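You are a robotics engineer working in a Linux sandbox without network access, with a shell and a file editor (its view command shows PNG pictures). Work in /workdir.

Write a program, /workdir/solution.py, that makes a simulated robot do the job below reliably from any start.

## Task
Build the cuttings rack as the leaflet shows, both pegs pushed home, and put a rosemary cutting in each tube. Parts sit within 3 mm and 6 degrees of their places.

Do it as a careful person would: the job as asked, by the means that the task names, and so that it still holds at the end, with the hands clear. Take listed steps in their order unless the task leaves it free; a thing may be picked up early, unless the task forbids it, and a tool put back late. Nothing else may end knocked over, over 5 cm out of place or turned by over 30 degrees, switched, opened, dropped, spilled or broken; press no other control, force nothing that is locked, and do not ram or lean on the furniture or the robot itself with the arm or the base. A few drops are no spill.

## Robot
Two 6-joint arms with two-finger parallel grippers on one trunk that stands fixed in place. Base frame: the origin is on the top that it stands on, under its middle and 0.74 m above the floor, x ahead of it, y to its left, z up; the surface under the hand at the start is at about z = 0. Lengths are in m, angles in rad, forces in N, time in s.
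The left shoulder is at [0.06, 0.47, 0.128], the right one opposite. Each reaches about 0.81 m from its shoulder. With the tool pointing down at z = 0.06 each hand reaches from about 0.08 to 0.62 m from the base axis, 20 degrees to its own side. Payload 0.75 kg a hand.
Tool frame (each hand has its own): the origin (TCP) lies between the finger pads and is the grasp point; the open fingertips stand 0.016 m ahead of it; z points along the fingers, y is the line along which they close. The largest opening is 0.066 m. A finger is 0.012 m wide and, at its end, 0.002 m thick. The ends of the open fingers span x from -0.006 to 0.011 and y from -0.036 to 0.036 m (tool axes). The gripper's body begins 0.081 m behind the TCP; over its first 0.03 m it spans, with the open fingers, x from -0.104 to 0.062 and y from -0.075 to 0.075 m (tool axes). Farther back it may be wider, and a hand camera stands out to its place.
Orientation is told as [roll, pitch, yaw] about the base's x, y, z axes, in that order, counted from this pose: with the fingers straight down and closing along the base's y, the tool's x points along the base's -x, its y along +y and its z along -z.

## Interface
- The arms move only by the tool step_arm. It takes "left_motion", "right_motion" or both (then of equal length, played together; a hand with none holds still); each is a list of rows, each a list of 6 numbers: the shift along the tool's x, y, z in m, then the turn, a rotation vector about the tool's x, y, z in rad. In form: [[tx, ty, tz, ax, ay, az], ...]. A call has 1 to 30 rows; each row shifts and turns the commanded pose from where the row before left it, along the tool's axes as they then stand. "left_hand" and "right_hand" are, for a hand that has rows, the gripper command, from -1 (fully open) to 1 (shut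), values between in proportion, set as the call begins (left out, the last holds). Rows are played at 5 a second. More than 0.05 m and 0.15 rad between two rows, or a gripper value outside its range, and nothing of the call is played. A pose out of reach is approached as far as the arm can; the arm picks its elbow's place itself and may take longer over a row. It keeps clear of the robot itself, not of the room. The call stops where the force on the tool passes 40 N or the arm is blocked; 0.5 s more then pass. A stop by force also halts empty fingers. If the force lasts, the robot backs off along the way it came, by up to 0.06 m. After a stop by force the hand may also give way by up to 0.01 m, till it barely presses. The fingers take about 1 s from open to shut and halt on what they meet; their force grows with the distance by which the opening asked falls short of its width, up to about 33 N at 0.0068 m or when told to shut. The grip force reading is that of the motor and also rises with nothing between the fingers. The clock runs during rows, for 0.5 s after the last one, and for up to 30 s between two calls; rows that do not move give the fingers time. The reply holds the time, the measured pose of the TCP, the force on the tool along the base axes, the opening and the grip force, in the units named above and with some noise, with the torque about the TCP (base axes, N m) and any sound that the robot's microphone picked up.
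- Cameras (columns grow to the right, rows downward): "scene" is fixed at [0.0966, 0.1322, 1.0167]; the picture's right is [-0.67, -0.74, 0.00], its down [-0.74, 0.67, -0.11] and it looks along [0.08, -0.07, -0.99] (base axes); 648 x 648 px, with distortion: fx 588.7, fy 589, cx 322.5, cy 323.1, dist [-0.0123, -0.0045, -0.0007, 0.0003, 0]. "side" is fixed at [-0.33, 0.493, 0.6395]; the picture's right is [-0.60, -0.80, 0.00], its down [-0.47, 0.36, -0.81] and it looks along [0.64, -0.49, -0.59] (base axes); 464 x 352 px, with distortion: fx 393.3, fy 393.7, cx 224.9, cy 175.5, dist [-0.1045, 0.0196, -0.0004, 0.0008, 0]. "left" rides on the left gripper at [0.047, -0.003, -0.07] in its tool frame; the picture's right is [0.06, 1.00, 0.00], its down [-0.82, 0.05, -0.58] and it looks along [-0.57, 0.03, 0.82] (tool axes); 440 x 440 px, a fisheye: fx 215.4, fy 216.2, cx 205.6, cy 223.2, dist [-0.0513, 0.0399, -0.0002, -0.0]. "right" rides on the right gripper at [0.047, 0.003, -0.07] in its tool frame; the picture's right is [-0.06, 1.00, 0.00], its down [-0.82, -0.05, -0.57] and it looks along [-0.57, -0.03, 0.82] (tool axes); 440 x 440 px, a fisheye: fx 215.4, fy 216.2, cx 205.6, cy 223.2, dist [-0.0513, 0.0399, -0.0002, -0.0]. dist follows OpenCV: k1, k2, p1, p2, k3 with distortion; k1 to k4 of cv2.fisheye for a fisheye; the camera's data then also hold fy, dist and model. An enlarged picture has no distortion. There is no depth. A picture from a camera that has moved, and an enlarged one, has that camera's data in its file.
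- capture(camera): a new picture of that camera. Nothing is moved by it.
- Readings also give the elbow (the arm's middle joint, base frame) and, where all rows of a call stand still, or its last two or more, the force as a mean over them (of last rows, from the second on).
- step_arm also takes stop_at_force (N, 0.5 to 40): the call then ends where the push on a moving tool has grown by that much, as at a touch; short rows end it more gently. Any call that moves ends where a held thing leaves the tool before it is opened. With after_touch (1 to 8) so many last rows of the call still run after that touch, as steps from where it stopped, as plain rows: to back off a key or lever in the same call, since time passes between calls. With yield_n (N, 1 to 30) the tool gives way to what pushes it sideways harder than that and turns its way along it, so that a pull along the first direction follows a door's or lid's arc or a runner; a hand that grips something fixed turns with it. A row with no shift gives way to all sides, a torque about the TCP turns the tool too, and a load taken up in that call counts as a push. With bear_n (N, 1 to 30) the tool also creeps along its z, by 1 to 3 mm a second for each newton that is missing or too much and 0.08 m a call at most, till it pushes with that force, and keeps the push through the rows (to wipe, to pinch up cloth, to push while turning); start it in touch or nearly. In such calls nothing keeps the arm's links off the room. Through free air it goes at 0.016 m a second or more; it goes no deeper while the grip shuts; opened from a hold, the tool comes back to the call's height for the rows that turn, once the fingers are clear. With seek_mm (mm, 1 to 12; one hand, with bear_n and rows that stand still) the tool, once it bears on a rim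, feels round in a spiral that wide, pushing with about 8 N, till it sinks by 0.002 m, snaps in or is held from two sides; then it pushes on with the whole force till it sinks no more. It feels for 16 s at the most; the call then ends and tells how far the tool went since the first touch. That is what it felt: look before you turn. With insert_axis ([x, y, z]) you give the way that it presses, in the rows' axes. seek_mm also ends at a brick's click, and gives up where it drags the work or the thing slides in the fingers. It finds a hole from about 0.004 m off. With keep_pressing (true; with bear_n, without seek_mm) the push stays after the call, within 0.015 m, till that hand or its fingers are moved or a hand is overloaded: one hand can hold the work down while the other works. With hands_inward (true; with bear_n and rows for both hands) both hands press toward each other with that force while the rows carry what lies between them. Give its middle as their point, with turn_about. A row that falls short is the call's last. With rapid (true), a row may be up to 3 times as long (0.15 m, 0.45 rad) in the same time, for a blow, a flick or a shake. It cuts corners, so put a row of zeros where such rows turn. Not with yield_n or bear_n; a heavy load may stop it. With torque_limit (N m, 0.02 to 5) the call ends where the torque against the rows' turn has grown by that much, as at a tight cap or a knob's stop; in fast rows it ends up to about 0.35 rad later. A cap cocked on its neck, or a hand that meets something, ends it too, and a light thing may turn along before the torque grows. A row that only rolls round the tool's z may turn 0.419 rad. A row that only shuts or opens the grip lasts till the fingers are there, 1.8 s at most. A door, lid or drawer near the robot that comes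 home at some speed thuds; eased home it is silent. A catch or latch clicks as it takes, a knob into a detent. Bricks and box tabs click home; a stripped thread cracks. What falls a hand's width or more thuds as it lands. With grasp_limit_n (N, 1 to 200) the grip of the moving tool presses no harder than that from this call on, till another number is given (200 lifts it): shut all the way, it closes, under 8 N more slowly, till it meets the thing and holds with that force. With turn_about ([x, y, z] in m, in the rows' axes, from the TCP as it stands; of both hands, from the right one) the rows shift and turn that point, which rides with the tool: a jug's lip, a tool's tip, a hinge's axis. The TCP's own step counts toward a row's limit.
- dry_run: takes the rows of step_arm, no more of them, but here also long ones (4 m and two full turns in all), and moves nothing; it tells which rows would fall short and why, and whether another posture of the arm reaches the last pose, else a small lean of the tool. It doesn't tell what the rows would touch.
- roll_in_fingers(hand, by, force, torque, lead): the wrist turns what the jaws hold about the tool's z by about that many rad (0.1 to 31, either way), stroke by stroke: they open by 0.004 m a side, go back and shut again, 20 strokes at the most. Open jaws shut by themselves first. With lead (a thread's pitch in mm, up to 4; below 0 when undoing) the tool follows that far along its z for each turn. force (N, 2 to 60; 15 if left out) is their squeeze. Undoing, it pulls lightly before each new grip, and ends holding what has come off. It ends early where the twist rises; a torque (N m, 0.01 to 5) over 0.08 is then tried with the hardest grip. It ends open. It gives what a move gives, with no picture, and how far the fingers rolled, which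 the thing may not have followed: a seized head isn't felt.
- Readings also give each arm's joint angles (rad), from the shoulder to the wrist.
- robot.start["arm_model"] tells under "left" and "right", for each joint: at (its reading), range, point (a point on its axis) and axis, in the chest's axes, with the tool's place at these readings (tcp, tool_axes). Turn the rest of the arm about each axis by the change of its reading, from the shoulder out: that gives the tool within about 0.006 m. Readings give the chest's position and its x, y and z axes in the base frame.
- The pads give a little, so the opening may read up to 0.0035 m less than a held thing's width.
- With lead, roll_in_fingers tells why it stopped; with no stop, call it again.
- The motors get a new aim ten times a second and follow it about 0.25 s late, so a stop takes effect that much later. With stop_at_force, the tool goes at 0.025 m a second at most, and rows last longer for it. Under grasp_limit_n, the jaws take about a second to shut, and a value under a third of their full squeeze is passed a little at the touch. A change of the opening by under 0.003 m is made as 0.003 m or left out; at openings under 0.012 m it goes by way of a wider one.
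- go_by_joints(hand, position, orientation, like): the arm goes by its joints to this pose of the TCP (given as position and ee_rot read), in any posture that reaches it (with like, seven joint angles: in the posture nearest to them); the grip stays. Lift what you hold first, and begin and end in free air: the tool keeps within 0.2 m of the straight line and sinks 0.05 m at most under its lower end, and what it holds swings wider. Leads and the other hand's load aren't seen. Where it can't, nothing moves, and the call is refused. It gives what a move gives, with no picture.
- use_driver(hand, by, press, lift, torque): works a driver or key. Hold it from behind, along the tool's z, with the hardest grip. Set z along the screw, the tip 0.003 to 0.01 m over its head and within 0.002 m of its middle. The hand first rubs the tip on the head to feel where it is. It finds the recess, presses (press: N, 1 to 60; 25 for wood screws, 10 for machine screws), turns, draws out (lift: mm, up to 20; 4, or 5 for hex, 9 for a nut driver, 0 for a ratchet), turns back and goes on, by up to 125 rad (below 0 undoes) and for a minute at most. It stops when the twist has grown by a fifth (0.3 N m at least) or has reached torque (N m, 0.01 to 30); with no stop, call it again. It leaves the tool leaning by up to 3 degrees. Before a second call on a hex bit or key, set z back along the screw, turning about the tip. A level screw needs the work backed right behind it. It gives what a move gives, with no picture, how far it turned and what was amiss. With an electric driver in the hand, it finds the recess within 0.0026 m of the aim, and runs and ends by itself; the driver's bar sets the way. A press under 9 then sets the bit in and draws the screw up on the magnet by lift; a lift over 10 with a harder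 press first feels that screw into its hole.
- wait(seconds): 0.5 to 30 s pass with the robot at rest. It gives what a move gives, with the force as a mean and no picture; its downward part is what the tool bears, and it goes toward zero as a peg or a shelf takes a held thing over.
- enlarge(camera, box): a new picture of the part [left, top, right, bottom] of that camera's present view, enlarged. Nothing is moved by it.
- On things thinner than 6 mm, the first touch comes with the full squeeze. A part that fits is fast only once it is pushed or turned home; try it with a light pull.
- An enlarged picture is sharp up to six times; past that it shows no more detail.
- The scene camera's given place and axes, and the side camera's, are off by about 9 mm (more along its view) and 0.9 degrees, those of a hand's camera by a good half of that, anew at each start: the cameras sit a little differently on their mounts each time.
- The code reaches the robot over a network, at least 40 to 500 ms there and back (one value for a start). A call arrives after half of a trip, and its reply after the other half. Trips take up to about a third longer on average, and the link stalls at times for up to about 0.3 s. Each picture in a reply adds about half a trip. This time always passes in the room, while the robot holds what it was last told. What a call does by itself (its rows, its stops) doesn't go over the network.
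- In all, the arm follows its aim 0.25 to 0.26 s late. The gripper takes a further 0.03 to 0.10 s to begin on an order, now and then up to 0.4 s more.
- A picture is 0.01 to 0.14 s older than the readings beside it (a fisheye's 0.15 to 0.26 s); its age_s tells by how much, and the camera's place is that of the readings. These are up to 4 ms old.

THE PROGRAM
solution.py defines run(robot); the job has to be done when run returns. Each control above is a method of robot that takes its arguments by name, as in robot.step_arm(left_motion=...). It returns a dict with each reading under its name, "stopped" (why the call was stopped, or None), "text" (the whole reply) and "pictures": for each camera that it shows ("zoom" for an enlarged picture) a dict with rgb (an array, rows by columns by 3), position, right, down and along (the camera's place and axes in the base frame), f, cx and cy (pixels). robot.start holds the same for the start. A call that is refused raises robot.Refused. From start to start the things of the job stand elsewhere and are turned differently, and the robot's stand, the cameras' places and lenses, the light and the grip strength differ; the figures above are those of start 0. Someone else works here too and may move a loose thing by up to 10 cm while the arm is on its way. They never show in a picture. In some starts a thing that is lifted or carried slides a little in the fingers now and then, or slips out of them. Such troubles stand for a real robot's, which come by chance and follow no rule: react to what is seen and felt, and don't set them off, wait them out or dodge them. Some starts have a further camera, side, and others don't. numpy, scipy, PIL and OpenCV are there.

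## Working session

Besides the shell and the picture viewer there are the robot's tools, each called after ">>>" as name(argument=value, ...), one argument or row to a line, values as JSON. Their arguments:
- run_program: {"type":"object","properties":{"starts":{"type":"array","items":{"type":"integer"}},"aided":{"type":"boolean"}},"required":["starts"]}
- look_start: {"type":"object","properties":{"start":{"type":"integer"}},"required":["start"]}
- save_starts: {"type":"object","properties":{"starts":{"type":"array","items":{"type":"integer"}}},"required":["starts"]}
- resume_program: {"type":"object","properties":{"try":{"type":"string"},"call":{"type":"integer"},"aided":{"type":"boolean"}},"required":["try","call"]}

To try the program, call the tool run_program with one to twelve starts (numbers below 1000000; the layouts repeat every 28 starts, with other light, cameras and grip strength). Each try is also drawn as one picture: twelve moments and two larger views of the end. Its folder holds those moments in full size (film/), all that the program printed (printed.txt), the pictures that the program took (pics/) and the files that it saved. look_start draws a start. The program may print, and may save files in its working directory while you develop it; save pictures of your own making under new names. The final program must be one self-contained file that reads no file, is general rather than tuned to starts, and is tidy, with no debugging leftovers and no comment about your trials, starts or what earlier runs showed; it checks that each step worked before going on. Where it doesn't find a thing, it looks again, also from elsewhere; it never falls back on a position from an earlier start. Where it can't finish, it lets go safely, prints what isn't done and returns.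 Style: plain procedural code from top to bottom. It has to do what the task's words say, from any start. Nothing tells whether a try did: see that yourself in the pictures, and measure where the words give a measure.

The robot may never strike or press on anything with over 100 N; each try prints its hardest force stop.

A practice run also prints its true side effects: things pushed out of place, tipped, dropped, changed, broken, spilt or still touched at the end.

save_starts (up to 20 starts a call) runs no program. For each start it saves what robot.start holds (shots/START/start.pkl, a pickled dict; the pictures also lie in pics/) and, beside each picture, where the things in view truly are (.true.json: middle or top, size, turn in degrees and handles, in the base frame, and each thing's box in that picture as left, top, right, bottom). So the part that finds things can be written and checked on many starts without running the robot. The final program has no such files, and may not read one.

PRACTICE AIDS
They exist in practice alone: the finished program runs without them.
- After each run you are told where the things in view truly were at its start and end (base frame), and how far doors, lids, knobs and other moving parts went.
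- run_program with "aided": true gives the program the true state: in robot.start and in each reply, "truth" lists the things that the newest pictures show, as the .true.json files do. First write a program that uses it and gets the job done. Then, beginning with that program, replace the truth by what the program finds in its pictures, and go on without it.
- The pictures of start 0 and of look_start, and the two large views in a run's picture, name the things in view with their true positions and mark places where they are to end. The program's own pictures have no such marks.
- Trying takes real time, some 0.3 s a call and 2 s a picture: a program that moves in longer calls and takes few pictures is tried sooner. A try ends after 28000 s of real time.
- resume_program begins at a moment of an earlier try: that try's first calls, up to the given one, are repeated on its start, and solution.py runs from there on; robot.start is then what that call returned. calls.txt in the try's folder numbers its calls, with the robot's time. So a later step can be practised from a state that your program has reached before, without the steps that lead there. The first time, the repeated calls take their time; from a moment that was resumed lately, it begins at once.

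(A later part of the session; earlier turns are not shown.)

```bash
cd /workdir; cat src/p6*.py src/p7*.py
```

```text
# ---------------------------------------------------------------- finding things

def middle_of(shape, T):
    return apply(T, (shape.low + shape.high) / 2)


def size_of(shape):
    return norm(shape.high - shape.low) / 2


def views_of(pics, things, others, margin=0.02):
    """A view for each picture and each thing (shape, pose), with whatever may hide that thing."""
    return [(cut_out(pic, middle_of(shape, T), size_of(shape) + margin), shape,
             [*others, *(other for other in things if other[1] is not T)]) for pic in pics for shape, T in things]


def fit_things(pics, things, others, spread, frame=None):
    """Fits things as one rigid body. spread is the doubt in shift and turn, along the axes of the frame."""
    frame = pose(p=middle_of(*things[0])) if frame is None else frame
    views = views_of(pics, things, others, 0.015 + 3 * max(spread[:3]))

    def change(x):
        return frame @ small(x * spread) @ inv(frame)

    def place(x):
        moved = change(x)
        return [(pic.camera, moved @ T) for pic in pics for _, T in things]

    fit = polish(views, place, search(views, place, np.zeros(6)))
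    fit.change = change(fit.x)
    return fit


def doubt(across, height, tilt, turn):
    return np.array([across, across, height, tilt, tilt, turn])


def unexplained(pic, things):
    """A mask of the picture without the edges of the known things and without the print on the leaflet."""
    mask = np.ones(pic.rgb.shape[:2], np.float32)
    for shape, T, edges in things:
        for pixel in project(pic, edges).round().astype(int).tolist():
            cv2.circle(mask, pixel, 2, 0, -1)
        if shape is SHAPES["leaflet"] and apply(inv(pic.camera) @ T, shape.corners)[:, 2].min() > 0.02:
            cv2.fillConvexPoly(mask, cv2.convexHull(project(pic, apply(T, shape.corners)).round().astype(np.int32)), 0)
    return mask


def sweep(pic, kind, spots, reach, known):
    """Matches of a part that rests on the table, turned any way, within reach of the spots; the best come first."""
    shape, size, matches, given = SHAPES[kind], size_of(SHAPES[kind]), [], []
    known = [(other, T, apply(T, visible_edges(pic, pic.camera, other, T, [])[0])) for other, T in known]
    for spot in spots:
        near = cut_out(pic, spot, reach + size, 0.003 if size > 0.1 else 0.0012)
        half = int(reach * near.focus[0] / norm(spot - near.camera[:3, 3])) + 1
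        maps = np.pad(edge_maps(near, 2) * unexplained(near, known), ((0, 0), (half, half), (half, half)))
        windows = np.lib.stride_tricks.sliding_window_view(maps, (2 * half + 1,) * 2, (1, 2))
        for turn in [0.0] if kind in ("tank", "mast") else np.arange(0, 2 * np.pi, 0.075 if size > 0.1 else 0.17):
            T = pose(rz(turn), spot) @ RESTS[kind]
            points, pixels, normals = visible_edges(near, near.camera, shape, T, [])
            if len(points) > 0.15 * len(shape.points):
                every = slice(None, None, len(points) // 90 + 1)
                score = windows[direction_index(normals[every]), *(pixels[every, ::-1].T + 0.5).astype(int)].mean(0)
                row, column = np.unravel_index(score.argmax(), score.shape)
                middle = apply(T, points).mean(0)
                moved = on_plane(near, project(near, middle) + [column - half, row - half], middle[2])
                matches.append((score.max(), shifted(T, moved - middle)))
    for _, T in sorted(matches, key=lambda match: -match[0]):
        ends = apply(T, [shape.low, shape.high])
        if all(norm(other - ends).max() > 0.3 * size for other in given):
            given.append(ends)
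            yield T


def grid(low, high, step, z=0.0):
    """Spots that cover a rectangle."""
    xs, ys = (np.linspace(a, b, 2 * int(np.ceil((b - a) / step)) + 1)[1::2] for a, b in zip(low, high))
    return [np.array([x, y, z]) for x in xs for y in ys]


def lying(kind, turn, height):
    """A part's pose when it lies with its middle over the origin."""
    return shifted(pose(turn), UP * height - turn @ middle_of(SHAPES[kind], np.eye(4)))


PLATES = ("base", "cutting holder", "tube holder", "rail")
RESTS = {kind: np.eye(4) for kind in (*PLATES, "leaflet", "tank", "mast")}
RESTS.update({kind: lying(kind, ry(np.pi / 2), height)
              for kind, height in (("upright", 0.008), ("peg", 0.01), ("tube", 0.0125), ("cutting", 0.0145))})
STOCKED = {("tube holder", "upright"): [(30, 60, 24)], ("cutting holder", "upright"): [(-30, 60, 34)],
           ("tube holder", "tube"): [(-30, y, 4) for y in STOCK],
           ("cutting holder", "cutting"): [(30, y, 50) for y in STOCK]}
WANTED = {**dict.fromkeys(("leaflet", *PLATES, "tank"), 1), "upright": 2, "peg": 2, "tube": 4, "cutting": 4}
ENOUGH = {**dict.fromkeys(PLATES, 0.6), "leaflet": 0.3, "tank": 0.45, "upright": 0.4, "peg": 0.5, "tube": 0.25,
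          "cutting": 0.35}
TABLE, BEHIND = ((-0.05, -0.6), (0.63, 0.6)), ((0.45, -0.25), (0.7, 0.35))


def chroma(pic):
    """How much redder and how much bluer than green each pixel is, counted from the colour of the table."""
    if "chroma" not in pic.cache:
        value = np.log(cv2.GaussianBlur(pic.rgb.astype(np.float32), (0, 0), 0.8) + 4)
        tint = value[..., ::2] - value[..., 1:2]
        pixels = project(pic, np.array(grid((0.05, -0.3), (0.45, 0.45), 0.01)))
        pixels = pixels[in_picture(pic, pixels)]
        table = sample(tint, pixels[None])[0] if len(pixels) > 20 else tint.reshape(-1, 2)
        warm = table[:, 0] - table[:, 1]
        pic.cache["chroma"] = tint - np.median(table[warm >= np.median(warm)], 0)
    return pic.cache["chroma"]


def greenery(pic):
    red, blue = np.moveaxis(chroma(pic), 2, 0)
    return np.clip((-red - 0.5 * np.maximum(blue, 0) - 0.15) / 0.15, 0, 1)


def leafy(pic, T, others):
    """How well the colours bear out a cutting at T: green where its leaves are and none on its cork."""
    share = []
    for heights, radius in ((np.linspace(0.02, 0.048, 8), 0.004), (np.linspace(-0.004, 0.01, 4), 0.006)):
        points = apply(T, [(x * radius, y * radius, z) for z in heights for x, y in ((1, 0), (0, 1), (-1, 0), (0, -1))])
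        seen = in_sight(pic, points, others)
        share.append(sample(greenery(pic), project(pic, points[seen])[None]).mean() if seen.sum() > 5 else 0.3)
    return float(np.clip(share[0] / 0.35, 0, 1) * np.clip(1.3 - 2 * share[1], 0, 1))


def green_spots(pic):
    """Places on the table with about as much green as a cutting has."""
    green = cv2.morphologyEx((greenery(pic) > 0.5).astype(np.uint8), cv2.MORPH_CLOSE, np.ones((5, 5), np.uint8))
    _, _, stats, middles = cv2.connectedComponentsWithStats(green)
    spots = [(on_plane(pic, middle, 0.015), area) for middle, area in zip(middles[1:], stats[1:, 4])]
    return [spot * [1, 1, 0] for spot, area in spots if (spot[:2] > TABLE[0]).all() and (spot[:2] < TABLE[1]).all()
            and 4e-5 < area * (norm(spot - pic.camera[:3, 3]) / pic.focus[0]) ** 2 < 2.5e-3]


def collides(job, shape, T):
    """Whether a part at T would take up room that a known part takes."""
    middle = (shape.low + shape.high) / 2
    points = apply(T, middle + 0.7 * (shape.points[::5] - middle))
    for other, at in solids(job):
        local = apply(inv(at), points)
        inside = outside(other.solids, local) < 0
        if other.holes and other is not shape:
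            inside &= outside(other.holes, local) > 0
        if inside.mean() > 0.25:
            return True
    return False


def appraise(job, pics, kind, T, spread, but=()):
    """Fits a part near T. Gives how well the pictures bear it out, and its pose."""
    fit = fit_things(pics, [(SHAPES[kind], T)], solids(job, but), spread)
    return fit.support * min(1, fit.count / 40), fit.change @ T


def guesses(job, pic, kind):
    """Batches of poses in which a part may be, from the likeliest to a search of the whole table."""
    holders = [part for part in standing(job) if part.kind.endswith("holder")]

    def best(count, spots, reach):
        matches = sweep(pic, kind, spots, reach, solids(job))
        return list(islice((T for T in matches if not collides(job, SHAPES[kind], T)), count))

    def tiles(area, step):
        return [spot for spot in grid(*area, step) if in_picture(pic, project(pic, spot))
                and (not pic.blinds or norm(spot - pic.camera[:3, 3]) < 0.42)]

    yield [part.pose for part in job.parts if part.kind == kind and part.state == "lost"]
    yield [holder.pose @ pose(p=np.array(at) * MM) for holder in holders for at in STOCKED.get((holder.kind, kind), [])]
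    if kind == "leaflet":
        yield best(1, grid(*BEHIND, 0.07), 0.035)
    elif kind == "tank":
        yield best(8, tiles(TABLE, 0.05), 0.025)
    else:
        if kind == "cutting":
            yield [T for spot in green_spots(pic) for T in best(4, [spot], 0.04)]
        if kind == "peg":
            yield best(6, [apply(holder.pose, spot) for holder in holders
                           for spot in grid((-0.07, -0.13), (0.07, 0.13), 0.14, holder.shape.high[2])], 0.07)
        if not pic.blinds:
            yield best(8, tiles(TABLE, 0.17), 0.085)
        yield best(16, tiles(TABLE, 0.08), 0.04)


def make_part(kind, T):
    """A part is loose, held, set or lost."""
    return Record(kind=kind, shape=SHAPES[kind], pose=T, state="loose")


def loose(job, kind):
    return [part for part in job.parts if part.kind == kind and part.state == "loose"]


def count_of(job, kind):
    return sum(part.kind == kind and part.state != "lost" for part in job.parts)


def find(job, pic, kind):
    """Adds the missing parts of a kind that the picture shows, with less trust where one was lost before."""
    shape = SHAPES[kind]
    lost = [middle_of(shape, part.pose) for part in job.parts if part.kind == kind and part.state == "lost"]
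    for batch in guesses(job, pic, kind) if count_of(job, kind) < WANTED[kind] else ():
        spread = doubt(0.003, job.height_doubt, 0.003, 0.04 if size_of(shape) > 0.1 else 0.08)
        fits = [appraise(job, [pic], kind, T, spread) for T in batch if not collides(job, shape, T)]
        fits = [(score * 0.9 ** sum(norm(middle_of(shape, T) - spot) < 0.015 for spot in lost)
                 * (leafy(pic, T, solids(job)) if kind == "cutting" else 1), T) for score, T in fits]
        for score, T in sorted(fits, key=lambda fit: -fit[0]):
            DEBUG(kind, score, T)
            if score > ENOUGH[kind] and not collides(job, shape, T):
                job.parts.append(make_part(kind, T))
                if count_of(job, kind) == WANTED[kind]:
                    return


def level_scene_camera(job, pic):
    """Corrects the scene camera's height and tilt, from the big flat parts all lying on one table."""
    plates, given = standing(job), pic.camera
    tops = [apply(part.pose, UP * part.shape.high[2]) for part in plates]
    views = [(cut_out(pic, top, 0.18), part.shape, [(SHAPES["mast"], job.mast)]) for part, top in zip(plates, tops)]
    table = np.median([part.pose[2, 3] for part in plates])

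    def place(x):
        turn, eye, placed = rot([0.016 * x[0], 0.016 * x[1], 0]), given[:3, 3] + UP * (0.006 * x[2] - table), []
        for part, top, own in zip(plates, tops, x[3:].reshape(-1, 3)):
            ray, height = turn @ (top - given[:3, 3]), part.shape.high[2]
            spot = eye + ray * (height - eye[2]) / ray[2] + [*0.002 * own[:2], -height]
            placed.append((pose(turn @ given[:3, :3], eye), pose(rz(heading(part.pose) + 0.01 * own[2]), spot)))
        return placed

    fit = polish(views, place, np.zeros(3 + 3 * len(plates)), (3, 2, 2, 1.5, 1, 1))
    for part, (camera, T) in zip(plates, place(fit.x)):
        part.pose, pic.camera = T, camera
    job.lenses["scene"].camera, job.height_doubt = pic.camera, 0.001


def find_mast(job, pic):
    """Notes where the picture shows the foot of the robot's own mast, as all places count from that picture."""
    for T in islice(sweep(pic, "mast", [np.zeros(3)], 0.035, []), 1):
        score, T = appraise(job, [pic], "mast", T, doubt(0.003, 0.0005, 0.001, 0.001))
        DEBUG('mast', score, T)
        job.mast = T if score > 0.4 else job.mast


# ---------------------------------------------------------------- calibrating

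def camera_slope(arm, q):
    """How the tool's pose, in its own frame, changes with each of the arm's errors."""
    back = inv(tool_pose(arm, q))
    changes = [back @ tool_pose(arm, q, arm.errors + change) for change in 1e-4 * np.eye(18)]
    return np.array([[*T[:3, 3], *rotvec(T[:3, :3])] for T in changes]).T / 1e-4


POSE_NOISE = np.diag([0.0004] * 3 + [0.0012] * 3) ** 2


def calibration_postures(job, arm, count, rng):
    """Postures that look at the base from above and that together tell the most about the arm's errors."""
    options = []
    for _ in range(3000):
        turn = rz(arm.side * rng.uniform(-0.3, 1.9)) @ ry(-rng.uniform(-0.1, 1.1)) @ DOWN @ rz(rng.uniform(-np.pi, np.pi))
        target = job.base.pose[:3, 3] + [rng.uniform(0, 0.08), -arm.side * rng.uniform(0, 0.2), 0]
        T = pose(turn, target - turn @ [-0.1, 0, 1] * rng.uniform(0.2, 0.34))
        q = joints_for(arm, T)
        if q is not None and strain(q) < 0.8 and T[2, 3] > 0.2 and len(options) < 80:
            _, known, clutter = gaps(job, arm_balls(arm, q, WIDEST))
            if known.min() > 0.029 and T[0, 3] < 0.4:
                options.append((q, camera_slope(arm, q)))
    spread, chosen = np.diag(ARM_ERRORS ** 2), []
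    for _ in range(min(count, len(options))):
        gains = [np.linalg.slogdet(J @ spread @ J.T + POSE_NOISE)[1] for _, J in options]
        q, J = options.pop(int(np.argmax(gains)))
        spread = spread - spread @ J.T @ np.linalg.solve(J @ spread @ J.T + POSE_NOISE, J @ spread)
        chosen.append(q)
    ordered = [arm.q]
    while chosen:
        ordered.append(chosen.pop(int(np.argmin([path_length(arm, ordered[-1], q) for q in chosen]))))
    return ordered[1:]


def fit_mount(arm, pics):
    """Finds where the camera sits on the hand, from how it sees the fingertips."""
    shape, spread = fingertip_shape(pics[0].opening), doubt(0.0045, 0.0045, 0.007, 0.007)
    views = [(Record(**{**vars(pic), "blinds": []}), shape, []) for pic in pics]

    def place(x):
        return [(arm.mount @ small(x * spread), np.eye(4))] * len(views)

    fit = polish(views, place, search(views, place, np.zeros(6)))
    arm.mount = place(fit.x)[0][0]
    return fit.support


def learn_from(job, arm, pic):
    """One Kalman step on the arm's errors, from where a picture shows the big parts. Tells whether it fitted."""
    J, tool = camera_slope(arm, pic.q), tool_pose(arm, pic.q)
    root = np.linalg.cholesky(J @ arm.spread @ J.T + POSE_NOISE)
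    things = [(part.shape, part.pose) for part in standing(job) if part.kind in PLATES]
    others = solids(job)
    views = [(seat(arm, pic), shape, [other for other in others if other[1] is not T]) for shape, T in things]

    def place(x):
        camera = tool @ small(root @ x) @ arm.mount
        return [(camera, T) for _, T in things]

    fit = polish(views, place, search(views, place, search(views, place, np.zeros(6)), 600))
    DEBUG('learn', fit.support, fit.count, fit.x)
    if fit.support < 0.5 or fit.count < 80 or norm(fit.x) > 7:
        return False
    gain = arm.spread @ J.T @ np.linalg.inv(root).T
    arm.errors = arm.errors + gain @ fit.x
    arm.spread = arm.spread - gain @ (np.eye(6) - fit.covariance) @ gain.T
    return True


def calibrate(job, arm):
    """Looks at the table from several postures and fits the arm's errors. Gives the pictures."""
    pics, rng = [], np.random.default_rng(0)
    for _ in range(3):
        for q in calibration_postures(job, arm, 8, rng):
            travel(job, arm, q)
            pics.append(hand_picture(job, arm))
        fit_mount(arm, pics)
        for _ in range(2):
            arm.spread = np.diag(ARM_ERRORS ** 2)
            good = [pic for pic in pics if learn_from(job, arm, pic)]
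        if len(good) >= 6:
            return [seat(arm, pic) for pic in good]
    raise Setback(f"the {arm.name} hand's pictures do not match the table")


def free_depth(job, pic):
    """For each pixel, how far the view is known to be free: to the bare table, to a known part or not at all."""
    light, (red, blue) = pic.rgb.max(2), np.moveaxis(chroma(pic), 2, 0)
    wood = (red > -0.1) & (blue < 0.14) & (light > 0.25 * np.percentile(light, 75))
    patch = np.ones((pic.rgb.shape[0] // 130 * 2 + 1,) * 2, np.uint8)
    depth = cv2.morphologyEx(9 * wood.astype(np.float32), cv2.MORPH_OPEN, patch)
    parts = [apply(inv(pic.camera) @ T, shape.corners) for shape, T in solids(job)]
    covers = sorted([(norm(X).max() + GRID_STEP, X) for X in parts if X[:, 2].min() > 0.02], key=lambda cover: -cover[0])
    for far, X in covers + [(0.0, apply(T, shape.corners)) for shape, T in pic.blinds]:
        cv2.fillConvexPoly(depth, cv2.convexHull(to_pixel(pic, X).round().astype(np.int32)), far)
    return cv2.erode(cv2.morphologyEx(depth, cv2.MORPH_CLOSE, patch), np.ones((3, 3), np.uint8))


def map_clutter(job, pics):
    """Distances to whatever else stands on the table: all room that the pictures do not show to be free."""
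    points = GRID_LOW + GRID_STEP * np.moveaxis(np.indices(GRID_SIZE), 0, -1).reshape(-1, 3)
    votes = np.zeros(len(points))
    for pic in pics:
        pixels = project(pic, points)
        seen = in_picture(pic, pixels)
        free = free_depth(job, pic)[tuple(pixels[seen].round().astype(int).T[::-1])]
        votes[seen] += (norm(points[seen] - pic.camera[:3, 3]) < free) * (1 if pic.blinds else 2)
    filled = np.logical_and.accumulate(votes.reshape(GRID_SIZE) < 2, 2)
    job.clutter = GRID_STEP * np.where(filled, 0.5 - distance_transform_edt(filled), distance_transform_edt(~filled) - 0.5)


def face_the_lettering(job, pics):
    """Turns the base's frame so that its lettered side, from which the leaflet shows the pegs going in, is at -y."""
    contrast = {-1: [], 1: []}
    for pic in pics:
        eye = apply(inv(job.base.pose), pic.camera[:3, 3])
        side = int(np.sign(eye[1]))
        face = np.array([(x, 0.045 * side, z) for x in np.arange(-0.07, 0.07, 0.001) for z in np.arange(0.007, 0.018, 0.002)])
        points = apply(job.base.pose, face)
        seen = in_sight(pic, points, solids(job, [job.base]))
        if seen.mean() > 0.6 and side * unit(eye - face.mean(0))[1] > 0.3:
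            light = sample(pic.rgb.mean(2, dtype=np.float32), project(pic, points[seen])[None]) + 10
            contrast[side].append(np.percentile(light, 92) / np.percentile(light, 25))
    DEBUG('letters', contrast)
    near, far = (np.median(contrast[side] + [1.35]) for side in (-1, 1))
    if far > near:
        job.base.pose = job.base.pose @ pose(rz(np.pi))
```

```bash
cd /workdir; cat src/p8*.py src/pz*.py
```

```text
# ---------------------------------------------------------------- planning

def grip(width, closing, height, reach, lean, cost, aside=0.0, widest=66):
    """A way to hold a part. The fingers close at that height on its axis, or aside of it, and reach so far past it.

    All in mm and degrees. They close along one of the part's axes; along x or y and with no lean they point along its -z.
    """
    turn = {"x": rz(np.pi / 2), "y": np.eye(3), "z": rx(np.pi / 2), "-z": rx(-np.pi / 2)}[closing] @ DOWN @ ry(np.radians(lean))
    pad = np.array([3.5 + aside, 0, 16 - reach]) * MM
    in_tool = inv(pose(turn, UP * height * MM - turn @ pad))
    return Record(width=width * MM, widest=widest * MM, pad=pad, in_tool=in_tool, cost=cost)


# Grips from which the hand's camera sees the place, grips that only shift a part, and the shut fingers on a peg's head.
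LEANS, ACROSS, ENDS = range(-45, 91, 15), (-120, -105, -90, -75, -60, 60, 75, 90, 105, 120), ("z", "-z")
SETTING_GRIPS = {
    "upright": [grip(16, "x", 96, 13, lean, (lean / 50) ** 2) for lean in LEANS]
    + [grip(46, "y", 60, 3, lean, 3) for lean in LEANS if abs(lean) > 30],
    "rail": [grip(50, "y", 8 + abs(lean) / 12, 4.5, lean, (lean / 35) ** 2) for lean in LEANS if lean < 60],
    "peg": [grip(20, "y", 15, 5.5, lean, ((abs(lean) - 90) / 40) ** 2 + 0.2 * (lean > 0)) for lean in (*ACROSS, -45, 45)],
    "tube": [grip(25, "y", 110, 10 - abs(lean) / 20, lean, (lean / 70) ** 2) for lean in LEANS],
    "cutting": [grip(29, "y", 9.3, 5, lean, ((abs(lean) - 60) / 45) ** 2) for lean in (-45, -30, 60, 75, 90)],
}
SHIFTING_GRIPS = {
    "upright": [grip(46, "y", 50, 4.5, lean, 0) for lean in ACROSS] + SETTING_GRIPS["upright"],
    "rail": SETTING_GRIPS["rail"],
    "peg": SETTING_GRIPS["peg"] + [grip(28, axis, 14, -5.5, lean, 2.5) for axis in ENDS for lean in range(-30, 31, 15)]
    + [grip(28, axis, 14, 5, lean, 0.5, 12.5 + abs(lean) / 20) for axis in ENDS for lean in (-15, 0, 15)],
    "tube": [grip(25, "y", height, 6, lean, 0) for lean in ACROSS for height in (30, 62, 95)] + SETTING_GRIPS["tube"],
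    "cutting": [grip(29, "y", 8, 4.5, lean, ((abs(lean) - 90) / 60) ** 2) for lean in (*ACROSS, -135, -45, 45, 135)]
    + [grip(24, axis, 2, reach, 0, cost, aside, 32) for axis in ENDS for reach, aside, cost in ((6.5, 10.2, 0.7), (5, -11, 1.5), (-3.5, 0, 3))]
    + [grip(14, axis, 7, -10.4, 0, 6, 0, 24) for axis in ENDS],
}
PRESSES = [grip(0, "y", 28 + 6 * abs(np.sin(np.radians(lean))), 0, lean, ((lean + 45) / 45) ** 2)
           for lean in (-45, -60, -30, -75, -90, 45, 60, 75)]
TURNS = {"upright": 2, "rail": 2, "peg": 4, "tube": 24, "cutting": 24}
LOOK_BACK, HOVER = 0.06, 0.02


def place(kind, at, depth, mouth, into, turn=np.eye(3)):
    """A place in the base's frame. The part goes in by depth; its close fit begins at mouth, both in mm."""
    return Record(kind=kind, pose=pose(turn, np.array(at) * MM), depth=depth * MM, mouth=mouth * MM, into=into, part=None)


def rack_places():
    return ([place("upright", (x, 0, 8), 16, 16, "base") for x in SLOTS] + [place("rail", (0, 0, 84), 37, 37, "upright")]
            + [place("peg", (x, -25, 8 + PEG_HOLE), 42, 42, "upright", rx(np.pi / 2)) for x in SLOTS]
            + [place("tube", (x, 0, 8), 92, 92, "rail") for x in SOCKETS]
            + [place("cutting", (x, 0, 133), 44, 10, "tube") for x in SOCKETS])


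def joined(spot, other):
    """Whether the parts in two places hold each other."""
    return "rail" in (spot.kind, other.kind) or spot.pose[0, 3] == other.pose[0, 3]


def backed(T, by):
    return shifted(T, -T[:3, 2] * by)


def goal_of(job, spot):
    """A place as a goal: the part's pose, the shift from which it goes in, and an extra cost."""
    T = job.base.pose @ spot.pose
    return T, T[:3, 2] * (spot.depth + HOVER), 0.0


def sticks_in(job, spot, kind, T):
    """Whether a part at T sticks in a place, home or not."""
    off = inv(job.base.pose @ spot.pose) @ T
    return spot.kind == kind and norm(off[:2, 3]) < 0.01 and off[2, 3] < spot.depth + 0.005 and off[2, 2] > 0.9


def way_out(job, kind, T):
    """The shift that frees a part at T: back out of its place if it sticks in one, else straight up."""
    for spot in job.places:
        if sticks_in(job, spot, kind, T):
            goal, way_in, _ = goal_of(job, spot)
            return way_in - goal[:3, 2] * (inv(goal) @ T)[2, 3]
    return UP * (0.076 if T[2, 2] > 0.9 and kind != "rail" else 0.04)


def stations(arm, poses):
    """Joint angles for tool poses along one move and how awkward they are, or None if the arm cannot do it well."""
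    postures = []
    for T in poses:
        q = joints_for(arm, T)
        if q is None or q[2] < 0.5 or q[4] < 0.25 or (q - JOINT_LOW).min() < 0.06 or (JOINT_HIGH - q).min() < 0.04:
            return None
        postures.append(q)
    stops = sum(np.abs(postures - stop).max(1).min() < 0.25 for stop in arm.stops)
    return (max(map(strain, postures)) + 3 * stops, postures) if np.ptp(postures, axis=0).max() < 1 else None


def crowding(job, arm, postures, opening, but):
    """The cost of how near the arm comes to other things, infinite at a touch. In the last posture the hand is wide open."""
    balls = np.vstack([arm_balls(arm, q, WIDEST if q is postures[-1] else opening) for q in postures])
    (table, known, clutter), body = gaps(job, balls, but), balls[:, 3] > 0.01
    near = np.minimum(table[body].min(), known[body].min() + job.slack), known[~body].min() + job.slack
    if near[0] < 0.004 or near[1] < 0.001 or table.min() < 0.0012:
        return np.inf
    return np.maximum(0, 1 - np.array([*near, clutter.min()]) / [0.018, 0.007, 0.012]) ** 2 @ [4, 4, 3]


def cheapest(job, arm, options, hold, limit):
    """The best of some moves (tool poses, the part's pose, extra cost, parts to leave out), with its finger opening."""
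    reachable = [(found[0] + extra, found[1], T, but) for poses, T, extra, but in options
                 if extra < limit and (found := stations(arm, poses))]
    best = Record(cost=limit, pose=None)
    for cost, postures, T, but in sorted(reachable, key=lambda option: option[0]):
        for room, tight in ((0.016, 0), (0.01, 0.3), (0.006, 1), (0.003, 4)):
            if cost + tight < best.cost:
                opening = min(hold.width + room, hold.widest)
                total = cost + tight + crowding(job, arm, postures, opening, but)
                if total < best.cost:
                    best = Record(cost=total, pose=T, opening=opening, parts=but)
    return best


def turned(T, count):
    """A pose turned about its own z in so many even steps."""
    return [T @ pose(rz(2 * np.pi * k / count)) for k in range(count)]


def picks(job, parts, arm, hold):
    """The moves that take one of the parts with a grip. At a cost, the fingers may brush loose cuttings aside."""
    for part in parts:
        out = way_out(job, part.kind, part.pose)
        tried = sum(0.3 + 1.2 * (name == arm.name and other is hold) for at, name, other in job.tried
                    if norm(at - middle_of(part.shape, part.pose)) < 0.015)
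        for T in turned(part.pose, TURNS[part.kind]):
            tool = T @ inv(hold.in_tool)
            if tool[2, 2] < -0.1 and abs(tool[2, 1]) < 0.72:
                poses = [tool, backed(tool, 0.025), shifted(tool, out), backed(tool, LOOK_BACK)]
                yield poses, T, 3 * tool[2, 1] ** 2 + tried, [part]
                yield poses, T, 3 * tool[2, 1] ** 2 + tried + 10, [part, *loose(job, "cutting")]


def puts(goals, turns, in_tool):
    """The moves that take a held part to one of the goals."""
    for goal, way_in, extra in goals:
        for T in turned(goal, turns):
            tool = T @ inv(in_tool)
            if tool[2, 2] < 0.2:
                yield [tool, shifted(tool, way_in / 2), shifted(tool, way_in), backed(tool, LOOK_BACK)], T, extra, []


def plan(job, parts, goals, grips, limit):
    """The best arm and grip to take one of the parts to one of the goals."""
    best, kind = Record(cost=limit, arm=None), parts[0].kind
    for hold in sorted(grips[kind], key=lambda hold: hold.cost):
        for arm in job.arms:
            pick = cheapest(job, arm, picks(job, parts, arm, hold), hold, best.cost - hold.cost)
            if pick.pose is not None:
                put = cheapest(job, arm, puts(goals, TURNS[kind], hold.in_tool), hold, best.cost - hold.cost - pick.cost)
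                if put.pose is not None:
                    best = Record(cost=hold.cost + pick.cost + put.cost, arm=arm, hold=hold, pick=pick, put=put)
    return best


def resting_goals(job, kind, rests):
    """Goals for putting a part down, turned any way, on the two emptiest spots of the table."""
    spots = np.array(grid((0.2, -0.2), (0.48, 0.3), 0.02, 0.02))
    room = np.minimum(*gaps(job, np.insert(spots, 3, 0.1, 1))[1:]) - 0.1 * norm(spots[:, :2] - (0.33, 0.0))
    chosen = spots[room.argmax()], spots[(room - (norm(spots - spots[room.argmax()]) < 0.06)).argmax()]
    poses = [pose(rz(k * np.pi / 4), spot * [1, 1, 0] + MM * UP) @ rest for spot in chosen for rest in rests for k in range(8)]
    return [(T, 0.04 * UP, 0.0) for T in poses
            if np.min(gaps(job, np.insert(apply(T, SHAPES[kind].points), 3, 0, 1))[1:]) > 0.008]


def plan_shift(job, parts, spot, limit):
    """The best way to lay one of the parts down elsewhere, so that it can be set in from there."""
    goals = []
    for T, way_in, _ in resting_goals(job, spot.kind, [RESTS[spot.kind]]):
        onward = plan(job, [make_part(spot.kind, T)], [goal_of(job, spot)], SETTING_GRIPS, min(limit, 5))
        if onward.arm:
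            goals.append((T, way_in, onward.cost))
    return plan(job, parts, goals, SHIFTING_GRIPS, limit)


def easiest_pick(job, part):
    """The cost of the easiest way to get a part off the table."""
    cost = 20.0
    for hold in SHIFTING_GRIPS[part.kind]:
        for arm in job.arms:
            cost = cheapest(job, arm, picks(job, [part], arm, hold), hold, cost).cost
    return cost


def vantage(job, point, distance):
    """A free arm and an easy, clear posture from which it looks down on a point, from a side drawn by lot; or None."""
    side, best = job.rng.uniform(-np.pi, np.pi), (np.inf, None)
    for arm in [arm for arm in job.arms if not arm.held] * 300:
        lean, aside, roll = job.rng.uniform([0.1, -np.pi, -np.pi], [0.7, np.pi, np.pi])
        camera = rz(side + aside) @ ry(lean) @ DOWN @ rz(roll)
        turn = camera @ ry(0.35)
        q = joints_for(arm, pose(turn, point - camera[:, 2] * distance - turn @ arm.mount[:3, 3]))
        if q is not None and (cost := strain(q) + abs(lean - 0.45) + 0.3 * abs(aside)) < best[0]:
            if np.min(gaps(job, arm_balls(arm, q, WIDEST))) > 0.02:
                best = cost, (arm, q)
    return best[1]


# ---------------------------------------------------------------- the job

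def look_around(job, kind):
    """Searches the table from the hands for the missing parts of a kind, beginning round the rack."""
    spots = grid((0.1, -0.45), (0.55, 0.55), 0.25)
    for spot in sorted(spots, key=lambda spot: norm(spot - job.last_seen)):
        if count_of(job, kind) < WANTED[kind] and (pic := look_down(job, spot, 0.32)):
            find(job, pic, kind)


def get_ready(job):
    """Finds the parts, calibrates both arms and maps what else stands on the table."""
    job.parts, pic = [], scene_picture(job)
    for kind in ("leaflet", *PLATES):
        find(job, pic, kind)
    look_around(job, "base")
    if not loose(job, "base"):
        raise Setback("the base is not to be seen")
    job.parts = [part for part in job.parts if part.kind in PLATES]
    level_scene_camera(job, pic)
    find_mast(job, pic)
    job.base = loose(job, "base")[0]
    job.base.state = "set"
    for kind in WANTED:
        find(job, pic, kind)
    pics = [pic] + [seen for arm in job.arms for seen in calibrate(job, arm)]
    map_clutter(job, pics)
    face_the_lettering(job, pics)
    job.ready = True


def find_rack(job, pic):
    """Finds the rack again where someone has moved it."""
    was, firm = job.base.pose, [job.base] + [spot.part for spot in job.places[:3] if spot.part]
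    spots, fits = grid(was[:2, 3] - 0.15, was[:2, 3] + 0.15, 0.15), []
    for T in [was] + list(islice(sweep(pic, "base", spots, 0.075, []), 6)):
        move_rack(job, T if T[:3, 0] @ was[:3, 0] > 0 else T @ pose(rz(np.pi)))
        fit = fit_things([pic], [(part.shape, part.pose) for part in firm], solids(job, firm), doubt(0.003, 0.001, 0.003, 0.04))
        fits.append((fit.support + 0.05 * (T is was), fit.change @ job.base.pose))
    score, T = max(fits, key=lambda fit: fit[0])
    DEBUG('findrack', [round(float(f[0]), 2) for f in fits], (T - was)[:3, 3] * 1000)
    move_rack(job, T if score > 0.45 else was)


def survey(job):
    """Looks over the table again: checks where the parts are and finds those that are missing."""
    pic = scene_picture(job)
    find_rack(job, pic)
    for part in standing(job):
        if part.state == "loose":
            score, T = appraise(job, [pic], part.kind, part.pose, doubt(0.002, 0.001, 0.003, 0.02), [part])
            DEBUG('survey', part.kind, score, (T - part.pose)[:3, 3] * 1000)
            if score < 0.8 * ENOUGH[part.kind]:
                part.state = "lost"
    for kind in WANTED:
        find(job, pic, kind)


def get_clear(job, arm):
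    """Takes a hand away from what it is close to, with its part if it still has one and if that comes free."""
    if arm.held and slipped_out(arm):
        job.last_seen, arm.held.state, arm.held = held_pose(arm)[:3, 3], "lost", None
    load = arm.held and (arm.held.shape, arm.in_tool)
    if np.min(gaps(job, arm_balls(arm, arm.q, arm.opening, load))) < 0.015:
        away = way_out(job, arm.held.kind, held_pose(arm)) if arm.held else -0.04 * tool_pose(arm)[:3, 2]
        try:
            slide(job, arm, shifted(tool_pose(arm), away), 0.3)
        except Setback:
            if arm.held:
                let_go(job, arm, arm.opening + 0.008)


def recover(job):
    """Gets the hands clear after a setback and takes stock."""
    note(job, job.robot.wait(seconds=2.0))
    for arm in job.arms:
        get_clear(job, arm)
    survey(job)
    check_seats(job, job.places)


def next_place(job):
    """The leaflet's next step. Like parts go in from right to left, but for the cuttings, which come from the right."""
    empty = [spot for spot in job.places if spot.part is None]
    alike = [spot for spot in empty if spot.kind == empty[0].kind]
    return min(alike, key=lambda spot: goal_of(job, spot)[0][1, 3] * (-1 if spot.kind == "cutting" else 1), default=None)


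def move_over(job, shift):
    pick_up(job, shift)
    lay_down(job, shift.arm, [(shift.put.pose, 0.04 * UP, 0.0)])


def free_cuttings(job):
    """Lays those cuttings elsewhere that the finished rack would shut in."""
    rack = [make_part(spot.kind, job.base.pose @ spot.pose) for spot in job.places if spot.kind != "cutting"]
    for part in loose(job, "cutting"):
        later = easiest_pick(Record(**{**vars(job), "parts": job.parts + rack}), part)
        if later > 5 and later > easiest_pick(job, part) + 3 and (shift := plan_shift(job, [part], job.places[-1], later)).arm:
            move_over(job, shift)


def advance(job, spot):
    """Fills a place, or lays a part for it where it is easier to take."""
    for arm in job.arms:
        if arm.held:
            return set_in(job, arm, spot) if arm.held.kind == spot.kind and arm.goes < 2 else put_aside(job, arm)
    if not loose(job, spot.kind):
        look_around(job, spot.kind)
    parts = [part for part in loose(job, spot.kind) if sticks_in(job, spot, part.kind, part.pose)] or loose(job, spot.kind)
    if not parts:
        raise Setback(f"no {spot.kind} is to be seen")
    for job.slack in (0.0, 0.002, 0.004):
        direct = plan(job, parts, [goal_of(job, spot)], SETTING_GRIPS, 30.0)
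        shift = plan_shift(job, parts, spot, direct.cost - 2) if direct.cost > 3.5 else Record(arm=None)
        DEBUG('plan', spot.kind, job.slack * 1000, direct.arm and direct.arm.name, direct.cost, direct.arm and np.degrees(angle(direct.hold.in_tool[:3, 2], -UP)), shift.arm and (shift.arm.name, shift.cost, shift.hold.width * 1000, shift.hold.pad * 1000))
        if shift.arm:
            return move_over(job, shift)
        if direct.arm:
            return pick_up(job, direct)
    raise Setback(f"no {spot.kind} can be gripped where it is")


def work(job):
    """Goes through the leaflet's steps that are left, and checks the whole at the end."""
    if not any(spot.part for spot in job.places) and not in_hand(job):
        free_cuttings(job)
    while spot := next_place(job):
        advance(job, spot)
        if spot.kind == "peg" and all(other.part for other in job.places if other.kind == "peg"):
            secure_pegs(job)
    check_seats(job, job.places)
    secure_pegs(job)


def build(robot):
    start = robot.start
    job = Record(robot=robot, arms=[make_arm(start, "left", -1), make_arm(start, "right", 1)], parts=[], base=None,
                 places=rack_places(), tried=[], slack=0.0, mast=np.eye(4), height_doubt=0.01, ready=False, last_seen=np.array([0.3, 0.0, 0.0]),
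                 rng=np.random.default_rng(0), lenses={name: make_picture(data) for name, data in start["pictures"].items()},
                 clutter=np.zeros(GRID_SIZE) + GRID_LOW[2] + GRID_STEP * np.arange(GRID_SIZE[2]) - 0.15)
    robot.job = job
    finish(job)


def finish(job):
    done = False
    for attempt in range(20):
        try:
            if not job.ready:
                get_ready(job)
            elif attempt:
                recover(job)
            work(job)
            done = True
            break
        except (Setback, job.robot.Refused) as setback:
            DEBUG('setback', setback)
            print(f"Setback: {setback}")
    for arm in job.arms:
        try:
            get_clear(job, arm)
            if arm.held:
                put_aside(job, arm)
            park(job, arm)
        except (Setback, job.robot.Refused) as setback:
            print(f"Setback: {setback}")
    empty = [spot.kind for spot in job.places if spot.part is None]
    print("The rack is built and planted." if done else f"Not done: {', '.join(empty) or 'the last check of the pegs'}.")
```

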